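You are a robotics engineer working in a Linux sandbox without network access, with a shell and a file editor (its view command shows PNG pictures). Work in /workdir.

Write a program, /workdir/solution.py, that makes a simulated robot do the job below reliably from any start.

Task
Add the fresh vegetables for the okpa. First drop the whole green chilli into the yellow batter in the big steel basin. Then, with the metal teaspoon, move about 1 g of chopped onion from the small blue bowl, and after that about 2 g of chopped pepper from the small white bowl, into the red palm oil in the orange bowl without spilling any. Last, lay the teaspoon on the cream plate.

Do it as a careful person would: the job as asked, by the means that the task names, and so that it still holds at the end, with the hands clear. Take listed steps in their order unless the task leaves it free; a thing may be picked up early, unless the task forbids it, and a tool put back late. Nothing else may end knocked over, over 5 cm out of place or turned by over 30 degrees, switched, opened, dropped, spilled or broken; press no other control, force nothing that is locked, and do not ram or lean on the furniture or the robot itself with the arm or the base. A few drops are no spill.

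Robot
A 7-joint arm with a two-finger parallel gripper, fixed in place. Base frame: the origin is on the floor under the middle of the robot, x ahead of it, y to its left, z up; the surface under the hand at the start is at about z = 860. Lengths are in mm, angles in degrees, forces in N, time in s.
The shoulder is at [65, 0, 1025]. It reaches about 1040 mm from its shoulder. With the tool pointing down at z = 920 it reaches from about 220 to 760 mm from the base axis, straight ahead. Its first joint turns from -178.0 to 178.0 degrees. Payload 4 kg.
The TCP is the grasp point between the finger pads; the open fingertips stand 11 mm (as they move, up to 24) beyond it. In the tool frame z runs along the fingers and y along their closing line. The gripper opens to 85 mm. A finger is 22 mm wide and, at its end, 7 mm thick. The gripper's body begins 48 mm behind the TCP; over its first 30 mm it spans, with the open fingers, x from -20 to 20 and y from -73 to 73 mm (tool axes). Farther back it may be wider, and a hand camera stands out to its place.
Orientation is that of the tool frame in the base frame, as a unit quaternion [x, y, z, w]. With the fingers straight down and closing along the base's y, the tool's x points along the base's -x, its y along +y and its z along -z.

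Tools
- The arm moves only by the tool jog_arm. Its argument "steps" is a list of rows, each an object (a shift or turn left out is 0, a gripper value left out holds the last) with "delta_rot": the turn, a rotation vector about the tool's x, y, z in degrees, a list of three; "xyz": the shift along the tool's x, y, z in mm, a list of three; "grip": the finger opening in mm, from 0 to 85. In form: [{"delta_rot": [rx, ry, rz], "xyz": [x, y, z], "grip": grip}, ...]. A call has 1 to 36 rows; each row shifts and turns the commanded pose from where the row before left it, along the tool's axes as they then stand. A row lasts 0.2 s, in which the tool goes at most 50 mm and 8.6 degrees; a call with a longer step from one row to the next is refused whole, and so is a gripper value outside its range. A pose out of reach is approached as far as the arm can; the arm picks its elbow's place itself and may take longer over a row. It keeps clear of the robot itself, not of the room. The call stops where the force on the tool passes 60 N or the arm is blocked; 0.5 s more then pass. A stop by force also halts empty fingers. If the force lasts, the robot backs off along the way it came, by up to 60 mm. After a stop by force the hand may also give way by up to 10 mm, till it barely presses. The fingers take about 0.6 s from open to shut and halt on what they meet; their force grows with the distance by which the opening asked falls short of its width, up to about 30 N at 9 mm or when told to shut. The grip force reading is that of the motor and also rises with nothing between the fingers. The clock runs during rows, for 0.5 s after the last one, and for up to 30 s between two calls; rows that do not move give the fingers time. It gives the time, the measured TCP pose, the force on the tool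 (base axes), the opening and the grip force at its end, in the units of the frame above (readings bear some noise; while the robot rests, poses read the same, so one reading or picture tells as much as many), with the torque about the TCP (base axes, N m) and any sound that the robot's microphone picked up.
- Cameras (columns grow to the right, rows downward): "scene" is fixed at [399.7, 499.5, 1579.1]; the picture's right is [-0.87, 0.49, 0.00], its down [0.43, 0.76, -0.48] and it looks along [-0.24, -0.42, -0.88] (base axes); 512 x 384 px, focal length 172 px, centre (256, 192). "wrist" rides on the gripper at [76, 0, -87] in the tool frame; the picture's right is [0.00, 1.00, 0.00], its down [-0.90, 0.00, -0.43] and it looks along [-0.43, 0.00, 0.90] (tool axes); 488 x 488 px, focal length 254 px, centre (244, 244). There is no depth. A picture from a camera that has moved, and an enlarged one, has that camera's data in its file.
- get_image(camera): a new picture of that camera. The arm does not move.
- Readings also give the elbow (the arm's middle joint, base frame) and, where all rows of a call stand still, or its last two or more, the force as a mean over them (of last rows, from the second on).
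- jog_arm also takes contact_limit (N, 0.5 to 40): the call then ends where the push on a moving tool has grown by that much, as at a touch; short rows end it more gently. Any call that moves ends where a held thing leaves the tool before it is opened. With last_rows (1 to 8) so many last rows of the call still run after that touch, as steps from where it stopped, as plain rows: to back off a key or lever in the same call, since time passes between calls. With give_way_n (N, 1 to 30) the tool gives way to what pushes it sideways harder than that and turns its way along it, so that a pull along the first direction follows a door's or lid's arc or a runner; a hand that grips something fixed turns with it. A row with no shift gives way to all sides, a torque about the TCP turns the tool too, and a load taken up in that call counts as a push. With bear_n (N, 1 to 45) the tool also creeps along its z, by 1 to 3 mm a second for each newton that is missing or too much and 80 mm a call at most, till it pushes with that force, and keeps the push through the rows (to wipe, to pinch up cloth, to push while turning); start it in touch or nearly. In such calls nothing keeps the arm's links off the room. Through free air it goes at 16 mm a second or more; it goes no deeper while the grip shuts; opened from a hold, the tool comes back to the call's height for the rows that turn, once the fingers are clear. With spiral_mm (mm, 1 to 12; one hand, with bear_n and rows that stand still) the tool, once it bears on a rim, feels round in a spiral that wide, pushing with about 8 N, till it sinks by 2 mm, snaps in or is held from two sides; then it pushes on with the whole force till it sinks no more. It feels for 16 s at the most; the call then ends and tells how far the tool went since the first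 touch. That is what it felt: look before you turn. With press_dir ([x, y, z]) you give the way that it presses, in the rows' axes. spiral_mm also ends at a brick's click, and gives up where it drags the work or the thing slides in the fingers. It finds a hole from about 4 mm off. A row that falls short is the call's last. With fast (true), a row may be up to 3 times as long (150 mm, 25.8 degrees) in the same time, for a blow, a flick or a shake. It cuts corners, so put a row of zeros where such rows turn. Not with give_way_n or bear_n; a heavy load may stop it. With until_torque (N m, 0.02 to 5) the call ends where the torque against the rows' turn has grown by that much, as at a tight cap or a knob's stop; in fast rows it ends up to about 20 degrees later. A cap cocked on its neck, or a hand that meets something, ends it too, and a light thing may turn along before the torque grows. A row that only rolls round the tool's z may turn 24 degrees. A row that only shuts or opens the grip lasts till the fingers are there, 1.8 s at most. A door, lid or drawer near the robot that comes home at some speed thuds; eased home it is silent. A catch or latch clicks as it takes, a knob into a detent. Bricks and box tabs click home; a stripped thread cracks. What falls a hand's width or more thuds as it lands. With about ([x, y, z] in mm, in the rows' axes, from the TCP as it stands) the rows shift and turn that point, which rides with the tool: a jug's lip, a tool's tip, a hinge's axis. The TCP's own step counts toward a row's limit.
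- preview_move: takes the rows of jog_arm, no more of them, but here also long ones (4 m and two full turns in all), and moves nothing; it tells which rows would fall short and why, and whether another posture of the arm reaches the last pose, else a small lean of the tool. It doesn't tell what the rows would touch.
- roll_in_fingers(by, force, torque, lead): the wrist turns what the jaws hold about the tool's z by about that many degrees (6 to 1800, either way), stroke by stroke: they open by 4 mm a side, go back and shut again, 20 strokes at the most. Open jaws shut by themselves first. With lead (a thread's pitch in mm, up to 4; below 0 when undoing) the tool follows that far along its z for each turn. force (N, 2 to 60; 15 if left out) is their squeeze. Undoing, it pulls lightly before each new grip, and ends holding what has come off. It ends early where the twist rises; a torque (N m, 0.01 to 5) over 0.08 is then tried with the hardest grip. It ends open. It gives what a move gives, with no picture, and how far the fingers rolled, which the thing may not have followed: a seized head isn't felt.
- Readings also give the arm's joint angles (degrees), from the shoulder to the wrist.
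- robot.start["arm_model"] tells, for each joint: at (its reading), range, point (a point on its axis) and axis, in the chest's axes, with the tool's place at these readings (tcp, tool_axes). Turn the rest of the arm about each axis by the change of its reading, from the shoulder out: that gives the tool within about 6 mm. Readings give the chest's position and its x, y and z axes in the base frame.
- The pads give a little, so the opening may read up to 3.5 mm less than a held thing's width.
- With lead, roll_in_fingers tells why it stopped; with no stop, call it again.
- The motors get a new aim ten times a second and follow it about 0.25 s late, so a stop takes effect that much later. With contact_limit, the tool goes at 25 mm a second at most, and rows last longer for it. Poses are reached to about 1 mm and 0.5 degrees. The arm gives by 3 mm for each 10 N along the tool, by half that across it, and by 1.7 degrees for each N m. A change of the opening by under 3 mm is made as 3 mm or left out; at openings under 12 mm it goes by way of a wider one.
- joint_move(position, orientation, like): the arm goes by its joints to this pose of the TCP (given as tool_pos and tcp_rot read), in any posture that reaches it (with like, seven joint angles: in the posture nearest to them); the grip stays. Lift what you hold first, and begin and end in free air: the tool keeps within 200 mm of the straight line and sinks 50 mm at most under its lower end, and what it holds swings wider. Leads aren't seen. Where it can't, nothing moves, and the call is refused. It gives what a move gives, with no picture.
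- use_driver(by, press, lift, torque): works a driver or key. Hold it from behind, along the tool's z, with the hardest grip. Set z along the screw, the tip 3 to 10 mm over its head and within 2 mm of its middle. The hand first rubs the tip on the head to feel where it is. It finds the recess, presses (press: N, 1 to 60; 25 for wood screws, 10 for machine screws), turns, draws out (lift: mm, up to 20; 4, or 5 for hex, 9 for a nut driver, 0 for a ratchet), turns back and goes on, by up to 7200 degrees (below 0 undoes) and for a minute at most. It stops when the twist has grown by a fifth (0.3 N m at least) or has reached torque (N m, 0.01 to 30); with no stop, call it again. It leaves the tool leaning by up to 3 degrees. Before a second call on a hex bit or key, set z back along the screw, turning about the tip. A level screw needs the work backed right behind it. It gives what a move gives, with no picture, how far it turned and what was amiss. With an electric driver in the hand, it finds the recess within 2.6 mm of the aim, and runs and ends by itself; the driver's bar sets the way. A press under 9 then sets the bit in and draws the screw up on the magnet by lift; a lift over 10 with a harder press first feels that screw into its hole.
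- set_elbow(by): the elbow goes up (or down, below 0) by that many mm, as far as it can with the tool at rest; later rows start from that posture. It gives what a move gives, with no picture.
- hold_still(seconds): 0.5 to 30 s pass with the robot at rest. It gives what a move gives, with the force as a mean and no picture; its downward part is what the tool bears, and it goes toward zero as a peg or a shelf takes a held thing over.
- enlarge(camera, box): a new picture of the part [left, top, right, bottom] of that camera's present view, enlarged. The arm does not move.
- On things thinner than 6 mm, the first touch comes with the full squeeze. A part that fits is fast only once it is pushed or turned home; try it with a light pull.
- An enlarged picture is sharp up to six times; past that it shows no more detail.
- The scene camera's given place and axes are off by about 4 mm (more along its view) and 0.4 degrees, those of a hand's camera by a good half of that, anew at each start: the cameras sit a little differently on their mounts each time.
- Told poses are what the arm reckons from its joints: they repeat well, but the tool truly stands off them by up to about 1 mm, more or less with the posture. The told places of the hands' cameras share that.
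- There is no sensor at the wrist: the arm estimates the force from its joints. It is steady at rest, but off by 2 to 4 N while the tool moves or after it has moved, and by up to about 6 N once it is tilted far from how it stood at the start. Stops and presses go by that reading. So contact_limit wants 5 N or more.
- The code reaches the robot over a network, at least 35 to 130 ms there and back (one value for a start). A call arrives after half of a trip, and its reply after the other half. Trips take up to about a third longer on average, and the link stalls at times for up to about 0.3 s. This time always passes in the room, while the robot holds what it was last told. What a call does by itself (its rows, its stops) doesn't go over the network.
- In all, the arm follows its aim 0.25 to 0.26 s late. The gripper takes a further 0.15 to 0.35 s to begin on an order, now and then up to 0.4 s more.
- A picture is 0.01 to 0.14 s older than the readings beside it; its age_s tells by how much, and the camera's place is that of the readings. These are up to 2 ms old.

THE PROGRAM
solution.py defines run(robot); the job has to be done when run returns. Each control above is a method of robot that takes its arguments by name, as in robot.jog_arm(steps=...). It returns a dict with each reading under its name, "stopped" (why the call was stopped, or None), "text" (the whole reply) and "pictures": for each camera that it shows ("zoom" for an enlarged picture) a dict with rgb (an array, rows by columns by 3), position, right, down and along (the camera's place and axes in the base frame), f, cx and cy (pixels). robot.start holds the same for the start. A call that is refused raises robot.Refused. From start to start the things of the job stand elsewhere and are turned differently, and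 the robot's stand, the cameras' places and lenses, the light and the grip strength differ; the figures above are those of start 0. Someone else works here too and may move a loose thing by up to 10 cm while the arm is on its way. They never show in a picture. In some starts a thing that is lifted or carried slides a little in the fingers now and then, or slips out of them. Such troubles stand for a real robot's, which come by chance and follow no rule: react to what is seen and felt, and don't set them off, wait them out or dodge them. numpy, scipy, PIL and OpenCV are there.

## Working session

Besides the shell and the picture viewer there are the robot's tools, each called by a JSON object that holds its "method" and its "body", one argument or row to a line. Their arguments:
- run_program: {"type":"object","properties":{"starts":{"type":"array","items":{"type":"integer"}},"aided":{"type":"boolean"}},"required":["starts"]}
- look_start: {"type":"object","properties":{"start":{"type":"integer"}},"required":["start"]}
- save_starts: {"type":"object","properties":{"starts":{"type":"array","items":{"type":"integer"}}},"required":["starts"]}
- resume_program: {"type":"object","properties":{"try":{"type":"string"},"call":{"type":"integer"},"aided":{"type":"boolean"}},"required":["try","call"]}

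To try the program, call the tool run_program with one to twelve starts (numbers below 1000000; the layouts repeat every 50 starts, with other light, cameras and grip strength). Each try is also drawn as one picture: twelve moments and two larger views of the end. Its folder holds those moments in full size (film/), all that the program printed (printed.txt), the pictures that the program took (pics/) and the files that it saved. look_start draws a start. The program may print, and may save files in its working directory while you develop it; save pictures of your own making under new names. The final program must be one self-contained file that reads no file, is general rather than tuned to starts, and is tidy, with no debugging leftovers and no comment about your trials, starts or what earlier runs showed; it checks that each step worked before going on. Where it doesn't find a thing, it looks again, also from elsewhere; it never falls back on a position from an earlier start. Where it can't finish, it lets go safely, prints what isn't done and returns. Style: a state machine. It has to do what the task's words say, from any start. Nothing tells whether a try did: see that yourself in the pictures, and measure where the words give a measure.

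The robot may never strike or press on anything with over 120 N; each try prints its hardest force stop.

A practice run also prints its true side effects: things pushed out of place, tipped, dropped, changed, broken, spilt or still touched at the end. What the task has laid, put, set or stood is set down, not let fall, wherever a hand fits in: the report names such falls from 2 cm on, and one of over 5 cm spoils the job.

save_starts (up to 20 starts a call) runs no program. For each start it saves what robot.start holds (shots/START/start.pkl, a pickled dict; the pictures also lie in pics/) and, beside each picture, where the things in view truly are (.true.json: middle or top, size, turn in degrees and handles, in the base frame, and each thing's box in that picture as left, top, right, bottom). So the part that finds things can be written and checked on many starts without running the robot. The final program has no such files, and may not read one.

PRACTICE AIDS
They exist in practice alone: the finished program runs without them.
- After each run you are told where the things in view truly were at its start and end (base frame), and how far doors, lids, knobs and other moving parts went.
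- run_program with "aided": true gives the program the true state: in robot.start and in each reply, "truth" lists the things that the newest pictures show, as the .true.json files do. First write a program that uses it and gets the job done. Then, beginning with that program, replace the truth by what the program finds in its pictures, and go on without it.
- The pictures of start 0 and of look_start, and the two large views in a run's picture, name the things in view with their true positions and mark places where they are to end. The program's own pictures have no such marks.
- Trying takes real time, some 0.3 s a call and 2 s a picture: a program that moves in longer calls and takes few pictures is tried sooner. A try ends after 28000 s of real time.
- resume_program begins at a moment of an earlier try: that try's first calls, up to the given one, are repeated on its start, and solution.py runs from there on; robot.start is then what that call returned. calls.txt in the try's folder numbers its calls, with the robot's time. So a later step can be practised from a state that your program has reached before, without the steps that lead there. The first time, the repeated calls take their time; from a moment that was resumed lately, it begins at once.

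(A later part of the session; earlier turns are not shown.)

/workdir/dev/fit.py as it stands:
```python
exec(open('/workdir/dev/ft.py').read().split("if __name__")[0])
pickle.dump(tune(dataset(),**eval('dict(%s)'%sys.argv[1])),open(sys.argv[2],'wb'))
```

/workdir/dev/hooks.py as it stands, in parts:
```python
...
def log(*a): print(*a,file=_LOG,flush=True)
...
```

{"method": "run_program", "body": {
  "starts": [0,2,4],
  "aided": true
}}

```text
start 0: the program ran to its end; ended at 288 s after 202 calls; force stops 0; side effects: none; picture: runs/044_start0/film.png
truly, at the start (base frame, mm): chilli pepper middle [284.0, 597.0, 866.0], turned 166.0 degrees; steel basin middle [672.0, 491.0, 910.0], turned -45.0 degrees; teaspoon middle [327.0, 182.0, 867.0], turned 86.0 degrees; blue bowl middle [339.0, 410.0, 884.0], turned -149.0 degrees; orange bowl middle [594.0, 184.0, 893.0], turned -45.0 degrees; white bowl middle [467.0, 325.0, 884.0], turned -45.0 degrees; cream plate middle [681.0, -105.0, 879.0], turned -66.0 degrees; wooden stirring stick middle [35.0, 573.0, 866.0], turned -45.0 degrees
truly, at the end (base frame, mm): steel basin middle [672.0, 491.0, 910.0], turned -45.0 degrees; teaspoon middle [679.0, -103.0, 877.0], turned -62.0 degrees; blue bowl middle [338.0, 410.0, 884.0], turned -149.0 degrees; orange bowl middle [594.0, 184.0, 893.0], turned -45.0 degrees; white bowl middle [467.0, 325.0, 884.0], turned -45.0 degrees; cream plate middle [681.0, -105.0, 879.0], turned -66.0 degrees; kettle lid middle [889.0, 167.0, 1004.0], turned 116.0 degrees; aluminium kettle middle [871.0, 204.0, 986.0], turned 116.0 degrees; pink spoon middle [859.0, -265.0, 867.0], turned -45.0 degrees
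truly, parts that move: blender speed dial turns from 0 (shut) to 80 (open) degrees: 0 at the start, 0 to 0 on the way, 0 at the end
onion: about 1.00 g of 1 g in the oil
pepper: about 2.05 g of 2 g in the oil
Done.

start 2: the program ran to its end; ended at 521 s after 333 calls; force stops 0; side effects: spilled 2 ml, and the words allow no drop; something was spilt; picture: runs/044_start2/film.png
truly, at the start (base frame, mm): chilli pepper middle [297.0, 407.0, 866.0], turned -172.0 degrees; steel basin middle [627.0, 643.0, 910.0], turned -146.0 degrees; teaspoon middle [387.0, 86.0, 867.0], turned -168.0 degrees; blue bowl middle [184.0, 634.0, 884.0], turned 24.0 degrees; orange bowl middle [559.0, 219.0, 893.0], turned -45.0 degrees; white bowl middle [431.0, 361.0, 884.0], turned -45.0 degrees; cream plate middle [678.0, -37.0, 879.0], turned -57.0 degrees
truly, at the end (base frame, mm): steel basin middle [627.0, 643.0, 910.0], turned -146.0 degrees; teaspoon middle [675.0, -36.0, 876.0], turned -56.0 degrees; blue bowl middle [186.0, 634.0, 884.0], turned 24.0 degrees; orange bowl middle [559.0, 219.0, 893.0], turned -45.0 degrees; white bowl middle [432.0, 360.0, 884.0], turned -45.0 degrees; cream plate middle [678.0, -37.0, 879.0], turned -57.0 degrees; kettle lid middle [854.0, 203.0, 1004.0], turned 116.0 degrees; aluminium kettle middle [836.0, 239.0, 986.0], turned 116.0 degrees; pink spoon middle [824.0, -230.0, 867.0], turned -45.0 degrees
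truly, parts that move: left counter cupboard door turns from 0 (shut) to 108 (open) degrees: 0 at the start, 0 to 0 on the way, 0 at the end
onion: about 1.02 g of 1 g in the oil
pepper: about 1.99 g of 2 g in the oil
Done.

start 4: the program ran to its end; ended at 645 s after 463 calls; force stops 0; side effects: none; picture: runs/044_start4/film.png
truly, at the start (base frame, mm): chilli pepper middle [449.0, 601.0, 866.0], turned -51.0 degrees; steel basin middle [672.0, 491.0, 910.0], turned -45.0 degrees; teaspoon middle [347.0, 168.0, 867.0], turned -41.0 degrees; blue bowl middle [336.0, 404.0, 884.0], turned -122.0 degrees; orange bowl middle [594.0, 184.0, 893.0], turned -45.0 degrees; white bowl middle [450.0, 304.0, 884.0], turned -143.0 degrees; cream plate middle [691.0, -111.0, 879.0], turned 97.0 degrees
truly, at the end (base frame, mm): steel basin middle [672.0, 491.0, 910.0], turned -45.0 degrees; teaspoon middle [691.0, -112.0, 876.0], turned -60.0 degrees; blue bowl middle [336.0, 404.0, 884.0], turned -122.0 degrees; orange bowl middle [594.0, 184.0, 893.0], turned -45.0 degrees; white bowl middle [450.0, 304.0, 884.0], turned -143.0 degrees; cream plate middle [691.0, -111.0, 879.0], turned 97.0 degrees; kettle lid middle [889.0, 167.0, 1004.0], turned 116.0 degrees; pink spoon middle [859.0, -265.0, 867.0], turned -45.0 degrees; aluminium kettle middle [871.0, 204.0, 986.0], turned 116.0 degrees
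truly, parts that move: blender speed dial turns from 0 (shut) to 80 (open) degrees: 0 at the start, 0 to 0 on the way, 0 at the end
PICK_SPOON: stopped in row 5: the held thing left the tool; the commanded pose is now the measured one
onion: about 1.03 g of 1 g in the oil
pepper: about 1.91 g of 2 g in the oil
Done.
```

```bash
cd /workdir; cat > dev/story.sh <<'E'
#!/bin/bash
grep -E "^[A-Z]|pieces|stopped" runs/$1/log.txt | sed -E 's/ load .*//; s/^ +pieces (#[0-9]+) \[ *([-0-9.]+) +([-0-9.]+) *\].*/\1=\2\/\3/; s/^ +(#[0-9]+).*(stopped[^;]{0,50}).*/[\1 \2]/' | tr '\n' ' ' | sed 's/ SCOOP/\nSCOOP/g'; echo
E
chmod +x dev/story.sh; dev/story.sh 044_start2
```

```text
SURVEY PICK_CHILLI DROP_CHILLI PICK_SPOON
SCOOP COUNT #61=2.93/0.55 #64=3.02/0. POUR #72=0./0.
SCOOP COUNT #80=4.73/1.63 #83=6.49/0. PUT_BACK #91=0.01/0.
SCOOP COUNT #99=0.92/0.34 #102=1.02/0. POUR #110=0./0.
SCOOP COUNT #118=1.06/0.41 #121=0.98/0. POUR #129=0./0.
SCOOP COUNT #137=1.91/0.62 #140=2.06/0. POUR #148=0./0. NEXT_PORTION
SCOOP COUNT #156=0.01/0. #159=0./0.
SCOOP COUNT #167=0.01/0. #170=0./0.
SCOOP COUNT #178=3.07/0.92 #181=3.98/0.02 POUR #189=0./0.
SCOOP COUNT #197=2.69/0.85 #200=2.9/0. POUR #208=0.01/0.
SCOOP COUNT #216=2.64/1.23 #219=2.63/0.51 PUT_BACK #227=0.02/0.02
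SCOOP COUNT #235=3.28/1.04 #238=2.68/0. POUR #246=0./0.
SCOOP COUNT #254=7.12/2.97 #257=5.99/0.93 PUT_BACK #265=0./0.
SCOOP COUNT #273=4.21/1.13 #276=4.94/0. POUR #284=0./0.
SCOOP COUNT #292=1.77/0.99 #295=1.98/1.01 PUT_BACK #303=0.01/0.01
SCOOP COUNT #311=1.94/0.75 #314=2.03/0.01 POUR #322=0./0. NEXT_PORTION LAY_SPOON CHECK 
```

View /workdir/runs/044_start2/film.png

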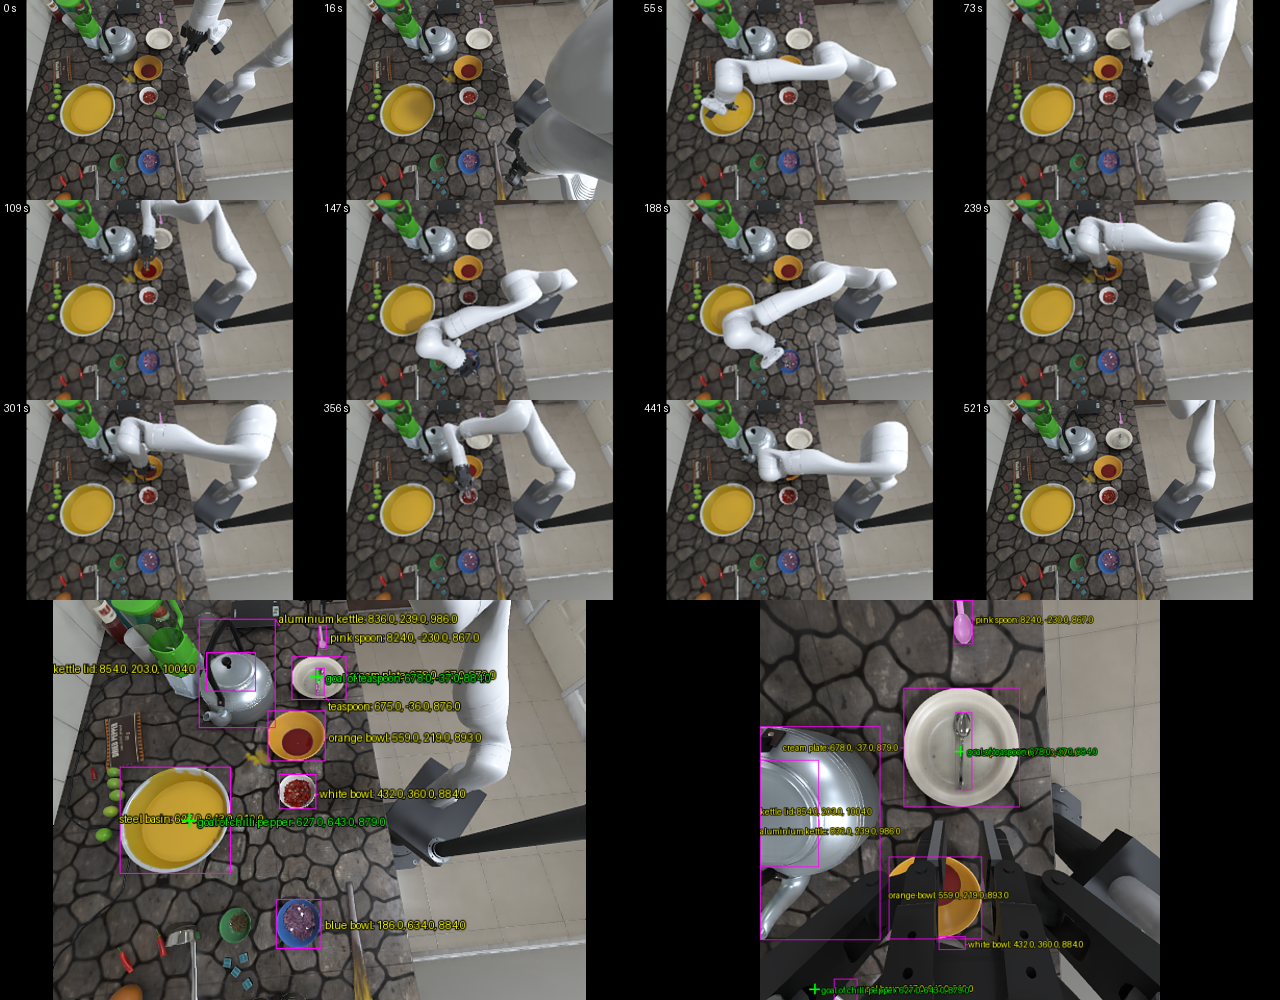

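```bash
cd /workdir && ls data/*.net && tail -5 data/f2.log; ps aux | grep fit.py | head -3; ls runs | tail -8; ls runs/044_start2; wc -l src/*.py
```

```text
data/f1.net
data/f2.net
data/pre.net
agent     9434  0.0  0.0   4320  2652 ?        S    03:05   0:00 grep fit.py
041_start0
042_start29
042_start30
042_start31
043_start22
044_start0
044_start2
044_start4
calls.txt
film
film.png
log.txt
mount.pkl
pics
printed.txt
solution.py
v001.pkl
v006.pkl
v007.pkl
v010.pkl
v011.pkl
v014.pkl
v015.pkl
v018.pkl
v019.pkl
v020.pkl
v024.pkl
v028.pkl
v034.pkl
v037.pkl
v045.pkl
v049.pkl
v053.pkl
v057.pkl
v060.pkl
v061.pkl
v063.pkl
v064.pkl
v068.pkl
v071.pkl
v072.pkl
v076.pkl
v079.pkl
v080.pkl
v082.pkl
v083.pkl
v087.pkl
v090.pkl
v091.pkl
v095.pkl
v098.pkl
v099.pkl
v101.pkl
v102.pkl
v106.pkl
v109.pkl
v110.pkl
v114.pkl
v117.pkl
v118.pkl
v120.pkl
v121.pkl
v125.pkl
v128.pkl
v129.pkl
v133.pkl
v136.pkl
v137.pkl
v139.pkl
v140.pkl
v144.pkl
v147.pkl
v148.pkl
v152.pkl
v155.pkl
v156.pkl
v158.pkl
v159.pkl
v163.pkl
v166.pkl
v167.pkl
v169.pkl
v170.pkl
v174.pkl
v177.pkl
v178.pkl
v180.pkl
v181.pkl
v185.pkl
v188.pkl
v189.pkl
v193.pkl
v196.pkl
v197.pkl
v199.pkl
v200.pkl
v204.pkl
v207.pkl
v208.pkl
v212.pkl
v215.pkl
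v216.pkl
v218.pkl
v219.pkl
v223.pkl
v226.pkl
v227.pkl
v231.pkl
v234.pkl
v235.pkl
v237.pkl
v238.pkl
v242.pkl
v245.pkl
v246.pkl
v250.pkl
v253.pkl
v254.pkl
v256.pkl
v257.pkl
v261.pkl
v264.pkl
v265.pkl
v269.pkl
v272.pkl
v273.pkl
v275.pkl
v276.pkl
v280.pkl
v283.pkl
v284.pkl
v288.pkl
v291.pkl
v292.pkl
v294.pkl
v295.pkl
v299.pkl
v302.pkl
v303.pkl
v307.pkl
v310.pkl
v311.pkl
v313.pkl
v314.pkl
v318.pkl
v321.pkl
v322.pkl
v326.pkl
v333.pkl
   96 src/a_geometry.py
   66 src/b_things.py
  337 src/c_vision.py
   49 src/d_counter.py
  233 src/f_arm.py
  132 src/g_finder.py
  511 src/h_job.py
  222 src/i_weights.py
 1646 total
```

```bash
cd /workdir && cat src/h_job.py
```

```text
# ---------------------------------------------------------------- the job

# Portions are measured by counting pieces, to within a slack of so many.
Portion = namedtuple("Portion", "name source grams piece_grams slack")
PORTIONS = (Portion("onion", BLUE_BOWL, 1.0, 0.145, 0.6),
            Portion("pepper", WHITE_BOWL, 2.0, 0.123, 1.0))
MOST_PIECES = 8.5

# Ways of the spoon's tip: its place from the middle of the dish, height, pitch and any roll.
STROKE = np.array([(-20, 6, 52), (-10, 6, 48), (0, 6, 44), (10, 6, 41), (20, 6, 38),
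                   (28, 6.5, 34), (33, 9, 31), (37, 12, 28), (41, 17, 25), (44, 23, 21),
                   (46, 30, 17), (46, 40, 12), (44, 52, 5), (40, 70, -5), (25, 100, -12)], float)
CARRY_PITCH = -14
SETTLE = ((22, 125, -32), (22, 125, -32), (22, 125, CARRY_PITCH))
TIPPINGS = ((48, 76), (56, 76), (64, 76), (72, 76), (80, 62), (100, 62), (100, 50))

CHILLI_GRIP = 10
HEEL = np.array([-11.0, 0, 24])
GRASP_ALONG = -18
SPOON_ON_PLATE = 10

State = Enum("State", """SURVEY PICK_CHILLI DROP_CHILLI PICK_SPOON NUDGE_SPOON FETCH_SPOON SCOOP
    COUNT POUR PUT_BACK NEXT_PORTION SET_DOWN LAY_SPOON CHECK RECOVER MAKE_ROOM GIVE_UP END""")
PATIENCE = {State.PICK_SPOON: 36, State.NUDGE_SPOON: 22, State.SCOOP: 70, State.COUNT: 50,
            State.POUR: 35, State.PUT_BACK: 45, State.SET_DOWN: 24, State.RECOVER: 16}
REMEDIES = {NoWay: State.MAKE_ROOM, Missing: State.GIVE_UP}
FROM_AFAR = (State.PICK_CHILLI, State.DROP_CHILLI, State.PICK_SPOON, State.SCOOP, State.SET_DOWN,
             State.LAY_SPOON, State.FETCH_SPOON)


class Job:
    """The state machine. Each state does one step, checks it and names the state to follow."""

    def __init__(self, robot):
        self.arm = Arm(robot)
        self.planner = Planner(self.arm)
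        self.finder = Finder(self.arm, self.planner)
        self.counter = PieceCounter()
        self.visits = Counter()
        self.held, self.homes = None, {}
        self.hold_clear = self.chilli_added = self.spoon_laid = self.load_fell = False
        self.hampered = self.spoon_fell = False
        self.yaw = self.tilt = 0
        self.source = None
        self.portions = list(PORTIONS)
        self.added = Counter()
        self.load, self.load_fits = 0, False
        self.stuck = self.tippings = 0
        self.tracks, self.stroke_per_piece = [], 4.0

    def run(self):
        state = State.SURVEY
        while state is not State.END:
            self.visits[state] += 1
            if self.visits[state] > PATIENCE.get(state, 8):
                state = State.GIVE_UP
            try:
                if self.arm.wound and state in FROM_AFAR:
                    self.arm.straighten()
                state = getattr(self, state.name.lower())()
            except (Trouble, self.arm.robot.Refused) as trouble:
                print(f"{state.name}: {trouble}")
                state = REMEDIES.get(type(trouble), State.RECOVER)
        self.report()

    def due(self):
        """The state that follows from what is done and what is in the hand."""
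        if not self.planner.dishes:
            return State.SURVEY
        if not self.chilli_added:
            return State.DROP_CHILLI if self.held else State.PICK_CHILLI
        if self.spoon_fell:
            return State.FETCH_SPOON
        if not self.held:
            return State.CHECK if self.visits[State.CHECK] else State.PICK_SPOON
        if self.load is None:
            return State.COUNT
        if self.load:
            return State.POUR if self.load_fits else State.PUT_BACK
        if self.portions and self.wanted < self.slack:
            return State.NEXT_PORTION
        if self.hampered:
            return State.SET_DOWN
        if not self.portions:
            return State.LAY_SPOON
        hold = self.planner.hold
        fit = np.linalg.norm(hold.hollow - hold.pinch) > 47 and -9 < hold.lean < 33
        return State.SCOOP if fit and self.hold_clear else State.SET_DOWN

    def survey(self):
        self.arm.straighten()
        views = self.finder.survey()
        for thing in Thing:
            for lie in self.finder.guesses(thing, views)[:1]:
                self.finder.lies[thing] = lie
        return State.PICK_CHILLI

    # ---- the chilli

    def pick_chilli(self):
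        arm = self.arm
        arm.grip(28)
        place, yaw = self.finder.chilli()
        options = []
        for skew, end, angle in lattice((-18, 0, 18), (0, 180), range(0, 36, 2)):
            pose = tipped(FINGERTIP, place, arm.yaw_at(place, yaw + end + skew), 0,
                          arm.azimuth(place), angle)
            lift = 0.7 + abs(pose.axes[2, :2]) @ (11, 14)
            cost = 3 * lift + abs(skew) / 6 + abs(pose.yaw - arm.pose.yaw) / 200
            options.append((cost, [pose.raised(130), pose.raised(lift + 30), pose.raised(lift)]))
        over, near, down = self.planner.choose(options, place)
        self.planner.go(over)
        arm.move(near)
        view = arm.look()
        spine = place + CHILLI_HEIGHT * UP + np.outer(np.arange(-15, 16, 3), heading(yaw))
        if view.sample(view.tinted(GREEN), spine[None]).mean() < 0.35:
            raise Trouble("the chilli is no longer under the fingers")
        arm.move(down, contact_limit=15)
        arm.grip(CHILLI_GRIP)
        if not arm.holding:
            raise Trouble("the fingers missed the chilli")
        self.held = Thing.CHILLI
        self.homes.setdefault(Thing.CHILLI, (place, yaw))
        arm.move(down.raised(140), mm=25)
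        return State.DROP_CHILLI

    def drop_chilli(self):
        arm = self.arm
        self.planner.face(self.planner.dishes[BASIN] + 60 * UP)
        if not self.finder.dish_is_there(BASIN, arm.look()):
            self.finder.seek_dish(BASIN)
        middle = self.planner.dishes[BASIN]
        azimuth, level = arm.azimuth(middle), BASIN.fill[1]
        options = []
        for twist, angle, short in lattice(range(-150, 151, 30), range(0, 46, 5), (0, 25, 50)):
            spot = above(middle - short * heading(azimuth), level + 22)
            pose = tipped(FINGERTIP, spot, azimuth + twist, 0, azimuth, angle)
            cost = angle / 8 + short / 15 + abs(pose.yaw - arm.pose.yaw) / 60
            options.append((cost, [pose.raised(70), pose]))
        over, down = self.planner.choose(options, middle)
        self.planner.go(over)
        view = arm.look()
        batter = down.point(FINGERTIP) + circle(45, -22, 24)
        batter = batter[view.sees(batter)]
        if not arm.holding or view.sample(view.tinted(YELLOW), batter[None]).mean() < 0.6:
            raise Trouble("the chilli is not over the batter")
        arm.move(down, mm=25)
        arm.grip(38)
        arm.move(over)
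        arm.grip(CHILLI_GRIP)
        if arm.holding:
            raise Trouble("the chilli is still in the fingers")
        self.held, self.chilli_added = None, True
        return State.PICK_SPOON

    # ---- the spoon in the hand

    def pick_spoon(self):
        arm = self.arm
        arm.grip(20)
        place, yaw = self.finder.spoon()
        may_nudge = self.visits[State.NUDGE_SPOON] < 0.6 * self.visits[State.PICK_SPOON]
        if may_nudge and self.way_into_the_open(place, yaw, 0).any():
            return State.NUDGE_SPOON

        def grasp(lean):
            down = placing(HEEL, above(place + GRASP_ALONG * heading(yaw), 0.7), yaw, lean)
            return [down.raised(90), down.raised(30), down]

        over, near, _ = self.planner.choose([(abs(lean - 12), grasp(lean))
                                             for lean in (12, 6, 17, 0, 22)])
        self.planner.go(over)
        arm.move(near)
        place, yaw, roll, quality = fit_spoon(arm.look(), place, yaw)
        if quality < CLEAR_HOLD:
            raise Trouble("the teaspoon is no longer under the fingers")
        self.finder.lies[Thing.SPOON] = place, yaw
        if may_nudge and abs(roll) > 5.5:
            arm.move(over)
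            return State.NUDGE_SPOON
        self.homes.setdefault(Thing.SPOON, (place, yaw))
        self.close_on_spoon(grasp(near.lean)[-1], place, yaw)
        self.hampered = False
        return self.lift_spoon()

    def fetch_spoon(self):
        """Take a spoon that has fallen onto a dish wherever its handle is free."""
        arm, dishes = self.arm, self.planner.dishes
        arm.grip(22)
        found = self.finder.propped_spoon()
        if found is None:
            self.spoon_fell = False
            return State.PICK_SPOON
        place, yaw, pitch = found
        options = []
        for along, lean in lattice(range(-58, 3, 5), range(-12, 49, 12)):
            height = np.interp(along, SPOON_EDGE[:, 0], SPOON_EDGE[:, 2]) - 9
            heel = place + turn(yaw, pitch) @ (along, 0, height)
            lift = max(TABLE + 1 + ground(heel, dishes) - heel[2], 0)
            down = placing(HEEL, heel + lift * UP, arm.yaw_at(place, yaw), lean - pitch)
            if lift < 6:
                options.append((lift + abs(along - GRASP_ALONG) / 20 + abs(lean - 12) / 8,
                                [down.raised(100), down.raised(30), down]))
        over, near, down = self.planner.choose(options)
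        self.planner.go(over)
        arm.move(near)
        self.close_on_spoon(down, place, yaw, pitch)
        self.spoon_fell, self.hampered = False, True
        for dish in (BLUE_BOWL, WHITE_BOWL, OIL_BOWL):
            if apart(place + SPOON_HOLLOW[0] * heading(yaw), dishes[dish]) < dish.wall[-1][0]:
                self.source, self.load, self.load_fits = dish, 1, False
        return self.lift_spoon()

    def close_on_spoon(self, down, place, yaw, pitch=0):
        arm = self.arm
        arm.move(down, contact_limit=15)
        arm.grip(0)
        if not (arm.holding and arm.width < 11):
            raise Trouble("the fingers missed the teaspoon's handle")
        hollow = (place + turn(yaw, pitch) @ SPOON_HOLLOW - arm.pose.p) @ arm.pose.axes
        self.held = Thing.SPOON
        self.planner.carry(Hold([hollow[0], 0, hollow[2], arm.pose.lean + pitch, 0, 0]))

    def lift_spoon(self):
        self.arm.move(self.arm.pose.raised(120), mm=20)
        self.follow_spoon(self.arm.look())
        return self.due()

    def nudge_spoon(self):
        """Press the handle flat, for a spoon that is taken askew turns in the fingers, and slide
        the spoon from any dish that is in the hand's way."""
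        arm = self.arm
        place, yaw = self.finder.lies[Thing.SPOON]
        shift = self.way_into_the_open(place, yaw, 8)
        options = []
        for along, skew, lean in lattice((-52, -42), range(-180, 180, 45), (6, -6, 24, -24)):
            down = placing(FINGERTIP, above(place + along * heading(yaw), 1.5),
                           arm.yaw_at(place, yaw + skew), lean)
            cost = along / 10 + abs(lean) / 3 + abs(skew) / 45 + abs(down.yaw - arm.pose.yaw) / 90
            options.append((cost, [down.raised(120), down.raised(14), down]))
        over, near, down = self.planner.choose(options)
        arm.grip(0)
        self.planner.go(over)
        arm.move(near)
        arm.lower(down)
        if shift.any():
            arm.move(down._replace(p=down.p + shift), mm=6)
        self.finder.lies[Thing.SPOON] = place + shift, yaw
        arm.move(arm.pose.raised(14), arm.pose.raised(120), mm=25)
        return State.PICK_SPOON

    def way_into_the_open(self, place, yaw, spare):
        """The least shift that brings the lying spoon from under the rims and gives the hand
        room beside its handle. A shift toward the robot, where the table ends, counts more."""
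        span = np.arange(-80, 81, 8)
        shifts = lattice(span, span, [0])
        points = (place + shifts)[:, None] + np.outer((GRASP_ALONG, -65, 25, 65), heading(yaw))
        lack = sum(np.maximum(rim + spare + np.array([0.9 * top, 8, 8, 8]) - apart(points, at), 0)
                   for dish, at in self.planner.dishes.items() for rim, top in dish.wall[-1:])
        inward = np.maximum(self.arm.radius(place) - self.arm.radius(place + shifts), 0)
        return shifts[np.argmin(4 * lack.sum(1) + np.linalg.norm(shifts, axis=1) + inward)]

    def follow_spoon(self, view):
        """Note how the spoon sits in the fingers, where it may have slid."""
        if not self.arm.holding:
            raise Trouble("the teaspoon has left the fingers")
        hold, quality = fit_hold(view, self.planner.hold, 9)
        if quality < CLEAR_HOLD + 0.1:
            hold, quality = fit_hold(view, self.planner.hold, 27)
        self.hold_clear = quality > CLEAR_HOLD and abs(hold.roll) < 8.5 and self.arm.width > 4
        if quality > CLEAR_HOLD - 0.1:
            self.planner.carry(hold)

    def spoon_poses(self, place, way, yaw, tilt=0):
        """The poses that lead the spoon's tip along a way that is reckoned from a place."""
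        hold = self.planner.hold
        return [placing(hold.tip, above(place + along * heading(yaw), height), yaw,
                        hold.lean - pitch, tilt + sum(roll)) for along, height, pitch, *roll in way]

    def steer(self, dish, way, **pace):
        poses = self.spoon_poses(self.planner.dishes[dish], way, self.yaw, self.tilt)
        self.arm.move(*poses, pivot=self.planner.hold.tip, **pace)

    def approach(self, dish, ways, cost=lambda yaw: 0):
        """Choose a side and one of the ways, which are in order of liking, and go along its
        first two marks. Gives the rest of it, or None if dish or spoon are not as planned.
        A far dish is reached with the hand tilted outward."""
        arm, planner = self.arm, self.planner
        place, tip = planner.dishes[dish], planner.hold.tip
        azimuth, options, choices = arm.azimuth(place), [], []
        tilts = (0, 8, 16, 24) if arm.radius(place) > 590 else (0,)
        for twist, tilt, rank in lattice(range(-160, 161, 10), tilts, range(len(ways))):
            choices.append((ways[int(rank)], azimuth + twist, -tilt * np.sign(twist)))
            options.append((cost(azimuth + twist) + rank + tilt / 3
                            + abs(azimuth + twist - arm.pose.yaw) / 200,
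                            self.spoon_poses(place, *choices[-1])))
        poses = planner.choose(options, place, tip)
        way, self.yaw, self.tilt = choices[[option[1] is poses for option in options].index(True)]
        planner.go(poses[0], 30)
        arm.move(poses[1], pivot=tip, mm=15, deg=5)
        view = arm.look()
        self.follow_spoon(view)
        there = self.finder.dish_is_there(dish, view)
        if there and apart(planner.dishes[dish], place) < 10 \
                and np.linalg.norm(planner.hold.tip - tip) < 7:
            return way[2:]
        self.steer(dish, way[:1], mm=15, deg=5)
        if not there:
            self.finder.seek_dish(dish)
        return None

    # ---- the portions

    @property
    def wanted(self):
        """How many pieces of the present portion are still to go."""
        portion = self.portions[0]
        return portion.grams / portion.piece_grams - self.added[portion.name]

    @property
    def slack(self):
        return self.portions[0].slack + 0.1 * max(len(self.tracks) - 8, 0)

    def scoop(self):
        """Draw the spoon through the bowl, the further the more pieces are wanted, and along
        another track than before."""
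        self.source = self.portions[0].source
        start = 28 - np.clip(self.stroke_per_piece * min(self.wanted, 5), 2, 30)
        pitch = np.interp(start + 4, STROKE[:6, 0], STROKE[:6, 2])
        way = [(10, 110, 0), (10, 75, 0), (start - 8, 58, pitch + 12), (start - 8, 24, pitch + 10),
               (start + 2, 6, pitch + 4), *STROKE[STROKE[:, 0] > min(start + 4, 24)], *SETTLE]
        way = self.approach(self.source, [way], lambda yaw: sum(
            3 * np.exp(-(wrap(yaw - track) / 35) ** 2) for track in self.tracks[-6:]))
        if way and self.due() is State.SCOOP:
            self.steer(self.source, way[:2])
            self.tracks.append(self.yaw)
            self.load = None
            self.steer(self.source, way[2:-len(SETTLE)], mm=7, deg=4)
        return self.due()

    def pieces_on_spoon(self):
        """How many loose pieces are on the spoon, and how many of them on its front."""
        arm = self.arm
        self.follow_spoon(arm.look())
        hold = self.planner.hold
        view = arm.look(arm.pose.point(hold.point(SPOON_HOLLOW + (4, 0, 0))), 38)
        return np.subtract(self.counter.count(view, hold), self.stuck)

    def count(self):
        """Count the load as it was scooped, and again when it has slid to the spoon's back. It
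        is carried only if it is not too much, the counts agree and no piece hangs on the tip."""
        scooped, _ = self.pieces_on_spoon()
        self.steer(self.source, SETTLE, mm=15, deg=5)
        settled, hanging = self.pieces_on_spoon()
        self.load = (scooped + 3 * settled) / 4 if settled > 0.5 else 0
        self.load_fits = (self.hold_clear and abs(scooped - settled) < 1.4 and hanging < 0.3
                          and self.load < min(self.wanted + self.slack, MOST_PIECES))
        shortfall = (min(self.wanted, 5) + 1.5) / (max(self.load, 0) + 1.5)
        self.stroke_per_piece = np.clip(self.stroke_per_piece * np.sqrt(shortfall), 2, 12)
        return self.due()

    def tip_out(self, dish):
        """Tip the load into the dish, and roll off sideways what that has left on the spoon.
        Gives the number of pieces that have left it."""
        rim = dish.wall[-1][1]
        if self.tippings % 2:
            side = 70 if self.tippings == 1 else -70
            ways = [((25, rim + 30, 0), (25, rim + rise, 10, roll), (25, rim + rise + 5, 20, roll),
                     (25, rim + rise, 10, roll), (25, 115, 0))
                    for rise in (25, 40, 60) for roll in (side, -side)]
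        else:
            ways = [((5, rim + 20, 0), (-15, low + 2, 30), (-20, low, 48), (-20, height, pitch),
                     (-10, low + 50, 40))
                    for height, pitch in TIPPINGS for low in [40 if pitch > 70 else height - 8]]
        way = self.approach(dish, [((15, 115, CARRY_PITCH), *way, (15, 115, 0)) for way in ways])
        if not way:
            return 0
        self.steer(dish, way[:3], mm=15, deg=5)
        self.steer(dish, way[3:])
        self.tippings += 1
        before, left = self.load or 0, self.pieces_on_spoon()[0]
        self.load = left
        if left < 0.5 or self.tippings > 3:
            left = round(left)
            self.stuck = max(self.stuck + left, 0)
            self.load = self.tippings = 0
        return before - left

    def pour(self):
        self.added[self.portions[0].name] += self.tip_out(OIL_BOWL)
        return self.due()

    def put_back(self):
        self.tip_out(self.source)
        return self.due()

    def next_portion(self):
        self.portions.pop(0)
        self.tracks, self.stroke_per_piece = [], 3.2
        return self.due()

    # ---- letting go

    def release(self, down):
        """Lower what is held to that pose, let go of it and draw the hand away."""
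        arm = self.arm
        arm.lower(down.raised(max(TABLE + 0.7 - down.point(HEEL)[2], 0)))
        arm.grip(arm.width + 14)
        self.held = None
        self.planner.carry(None)
        arm.move(arm.pose.raised(30), mm=10)
        arm.move(arm.pose.raised(90))

    def set_down(self):
        """Put what is held back where it lay, so that it can be taken afresh."""
        arm = self.arm
        place, yaw = self.homes[self.held]

        def down(yaw):
            if self.held is Thing.CHILLI:
                return tipped(FINGERTIP, above(place, 8), yaw, 0, arm.azimuth(place), 12)
            return self.spoon_poses(place, [(SPOON_TIP[0], SPOON_TIP[2] + 2, 0)], yaw)[0]

        downs = [down(arm.yaw_at(place, yaw + skew)) for skew in (0, -15, 15, -30, 30, 180)]
        over, near = self.planner.choose([(rank, [pose.raised(110), pose.raised(25)])
                                          for rank, pose in enumerate(downs)])
        self.planner.go(over, 30)
        arm.move(near, mm=25)
        if self.held is Thing.SPOON:
            self.follow_spoon(arm.look())
        self.finder.lies[self.held] = place, near.yaw
        self.release(down(near.yaw))
        return self.due()

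    def lay_spoon(self):
        tip, height = SPOON_TIP[0], SPOON_TIP[2] + SPOON_ON_PLATE + 3
        if not self.approach(PLATE, [((tip, 120, 0), (tip, 60, 0), (tip, height + 12, 0))]):
            return State.LAY_SPOON
        self.release(*self.spoon_poses(self.planner.dishes[PLATE], [(tip, height, 0)], self.yaw,
                                       self.tilt))
        return State.CHECK

    def check(self):
        """See that the spoon lies on the plate, from one side after another."""
        arm, plate = self.arm, self.planner.dishes[PLATE]
        sides = self.yaw + np.array([0, -30, 30]) + 50 * (self.visits[State.CHECK] - 1)
        self.planner.face(plate, [arm.yaw_at(plate, side) for side in sides])
        view = arm.look(plate, 125)
        place, *_, quality = fit_spoon(view, plate + SPOON_ON_PLATE * UP, self.yaw, 14)
        self.spoon_laid = (quality > 0.4 and self.finder.dish_is_there(PLATE, view)
                           and apart(place, self.planner.dishes[PLATE]) < 30)
        return State.END if self.spoon_laid or self.visits[State.CHECK] > 2 else State.CHECK

    # ---- when things go wrong

    def recover(self):
        """Feel what is still in the fingers, and rise clear."""
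        arm = self.arm
        arm.rest()
        if self.held and not arm.holding:
            place, dishes = above(arm.pose.point(FINGERTIP), 0), self.planner.dishes
            self.finder.lies[self.held] = place, arm.pose.yaw
            self.chilli_added |= apart(place, dishes[BASIN]) < 100
            self.spoon_fell = self.held is Thing.SPOON
            self.load_fell |= self.load != 0 and apart(place, dishes[self.source]) > 90
            self.held, self.load, self.tippings = None, 0, 0
            self.planner.carry(None)
        if not self.held:
            arm.grip(max(arm.width, 26))
        if arm.pose.p[2] < TABLE + 150:
            lean = self.planner.hold.lean - CARRY_PITCH if self.planner.hold else arm.pose.lean
            with suppress(NoWay):
                arm.move(arm.pose.raised(30), mm=10)
                arm.move(arm.pose._replace(p=above(arm.pose.p, 180), lean=lean), mm=20, deg=5)
        return self.due()

    def make_room(self):
        """The arm has no way to go on: give up the load, or else the posture or the hold."""
        self.recover()
        if self.load and self.load_fits:
            self.load_fits = False
        else:
            self.hampered = not self.arm.wound
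            self.arm.straighten()
        return self.due()

    def give_up(self):
        """Put the load back and set down what is held, with two tries for each."""
        for step in (self.put_back, self.put_back, self.set_down, self.set_down):
            with suppress(Trouble, self.arm.robot.Refused):
                self.recover()
                if self.held and (self.load != 0 or step == self.set_down):
                    step()
        return State.END

    def report(self):
        for portion in PORTIONS:
            grams = self.added[portion.name] * portion.piece_grams
            print(f"{portion.name}: about {grams:.2f} g of {portion.grams:g} g in the oil")
        undone = ["the chilli is not in the batter"] * (not self.chilli_added)
        undone += [f"the {portion.name} is not all in the oil" for portion in self.portions]
        undone += ["the teaspoon was not seen on the plate"] * (not self.spoon_laid)
        undone += ["a piece is stuck on the teaspoon"] * bool(self.stuck)
        undone += ["a spoonful fell with the teaspoon"] * bool(self.load_fell)
        print("Not done: " + "; ".join(undone) if undone else "Done.")


def run(robot):
    Job(robot).run()
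```

```bash
cd /workdir && cat runs/044_start2/log.txt | tail -60; cat data/f2.log; ls -la data/*.net; ls runs | grep start2$
```

```text
  #295 picture
    pieces #295 [1.98 1.01] [53.6, -0.41, 32.39, 13.86, 0.41, 2.01]
PUT_BACK load 1.9317232003177631 {'onion': 7.0, 'pepper': 14.2}
  #297 t467.2 rows 1 [375 401 975] -35 27 0 F [ 0 -2 -1] w 6.8 j [  82   35   24 -102]  
  #298 t468.6 rows 4 [369 407 950] -36 13 0 F [-1 -1 -1] w 6.8 j [ 72  33  19 -94]  
  #299 picture
    fit_hold #299 [54  0 32 14  1  2] q0.62 depth 19 | err [1 0 0] pitch -0/3
    rim white bowl 0.92 [0.3 0.8]
  #300 t472.9 rows 17 [415 372 994] -35 -62 0 F [-2 -1 -1] w 6.8 j [ 18  53  -4 -50]  
  #301 t475.7 rows 11 [377 401 995] -36 13 0 F [-2 -1  0] w 6.8 j [ 70  31  17 -93]  
  #302 picture
    fit_hold #302 [54  0 32 14  0 -1] q0.69 depth 19 | err [1 0 0] pitch -0/3
  #303 picture
    pieces #303 [0.01 0.01] [53.85, -0.44, 31.93, 13.86, 0.24, -0.65]
SCOOP load 0 {'onion': 7.0, 'pepper': 14.2}
  #305 t480.4 rows 18 [438 288 991] 94 13 0 F [-2  1 -1] w 6.8 j [ 16  22 -18  65]  
  #306 t481.6 rows 3 [438 288 955] 93 13 0 F [-1  2  0] w 6.8 j [ 18  24 -16  66]  
  #307 picture
    fit_hold #307 [54 -1 32 14  0 -1] q0.67 depth 19 | err [1 0 0] pitch 0/3
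    rim white bowl 0.94 [-0.7  0.3]
  #308 t484.2 rows 8 [435 320 962] 93 -37 0 F [-2 -3 -1] w 6.8 j [53 50 -3 38]  
  #309 t490.6 rows 29 [437 300 963] 93 25 0 F [ 0  1 -1] w 6.8 j [  3  25 -29  76]  
COUNT load None {'onion': 7.0, 'pepper': 14.2}
  #310 picture
    fit_hold #310 [54 -1 32 14  0 -2] q0.73 depth 20 | err [ 0 -1  0] pitch -12/13
  #311 picture
    pieces #311 [1.94 0.75] [53.84, -0.61, 32.27, 14.14, 0.0, -2.2]
  #312 t493.6 rows 10 [436 296 984] 94 28 0 F [-2  0 -2] w 6.8 j [ -1  23 -30  79]  
  #313 picture
    fit_hold #313 [54 -1 33 14  0 -3] q0.69 depth 20 | err [1 0 1] pitch -14/15
  #314 picture
    pieces #314 [2.03 0.01] [53.91, -0.65, 32.53, 14.34, 0.03, -2.76]
POUR load 2.0085499523127415 {'onion': 7.0, 'pepper': 14.2}
  #316 t498.8 rows 20 [519 279 975] -56 28 0 F [-3 -2 -1] w 6.8 j [ 74  45  54 -84]  
  #317 t500.0 rows 3 [515 284 968] -56 14 0 F [-2 -2  1] w 6.8 j [ 65  40  48 -77]  
  #318 picture
    fit_hold #318 [54 -1 31 13  0  0] q0.75 depth 19 | err [ 1  0 -1] pitch -1/3
    rim orange bowl 0.95 [0.  0.6]
  #319 t504.4 rows 17 [547 235 993] -56 -62 0 F [-3 -1 -1] w 6.8 j [  6  56  12 -50]  
  #320 t507.2 rows 11 [521 276 995] -56 13 0 F [-2 -2  0] w 6.8 j [ 58  36  36 -83]  
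  #321 picture
    fit_hold #321 [54  0 31 13  0  0] q0.79 depth 19 | err [ 1  1 -1] pitch -0/3
  #322 picture
    pieces #322 [0. 0.] [53.86, -0.43, 30.72, 13.38, 0.44, 0.07]
NEXT_PORTION load 0 {'onion': 7.0, 'pepper': 16.2}
LAY_SPOON load 0 {'onion': 7.0, 'pepper': 16.2}
  #324 t511.3 rows 15 [668 -26 999] -52 13 0 F [-2  0  0] w 6.8 j [ 19  40  33 -44]  
  #325 t512.7 rows 4 [667 -26 940] -53 13 0 F [-2 -1  1] w 6.8 j [ 19  42  32 -45]  
  #326 picture
    fit_hold #326 [54  0 32 14  0  0] q0.77 depth 20 | err [1 0 1] pitch 1/3
    rim cream plate 0.97 [ 1. -1.]
  #327 t515.2 rows 8 [671 -28 901] -52 14 0 F [-2 -1 -1] w 6.8 j [ 20  45  33 -44]  
  #328 t516.6 rows 2 [671 -28 901] -52 14 0 F [-2 -1  0] w 20.9 j [ 20  45  33 -44]  
  #329 t518.0 rows 4 [670 -28 931] -52 14 0 F [-2 -2 -3] w 20.9 j [ 20  43  34 -44]  
  #330 t519.2 rows 3 [ 671  -29 1022] -52 14 0 F [-1 -1 -2] w 20.9 j [ 19  39  34 -44]  
CHECK load 0 {'onion': 7.0, 'pepper': 16.2}
  #332 t521.0 rows 4 [ 645    6 1170] -53 11 0 F [-1 -1  0] w 20.9 j [ 16  38  33 -48]  
  #333 picture
    fit_spoon r-1 q0.55 err [ 2.6  3.2 -6. ] tilt 7
    rim cream plate 0.94 [0.9 0.9]
-rw-r--r-- 1 agent agent 69243 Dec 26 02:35 data/f1.net
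-rw-r--r-- 1 agent agent 69243 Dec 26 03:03 data/f2.net
-rw-r--r-- 1 agent agent 69243 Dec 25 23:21 data/pre.net
013_start2
016_start2
017_start2
018_start2
027_start2
044_start2
```

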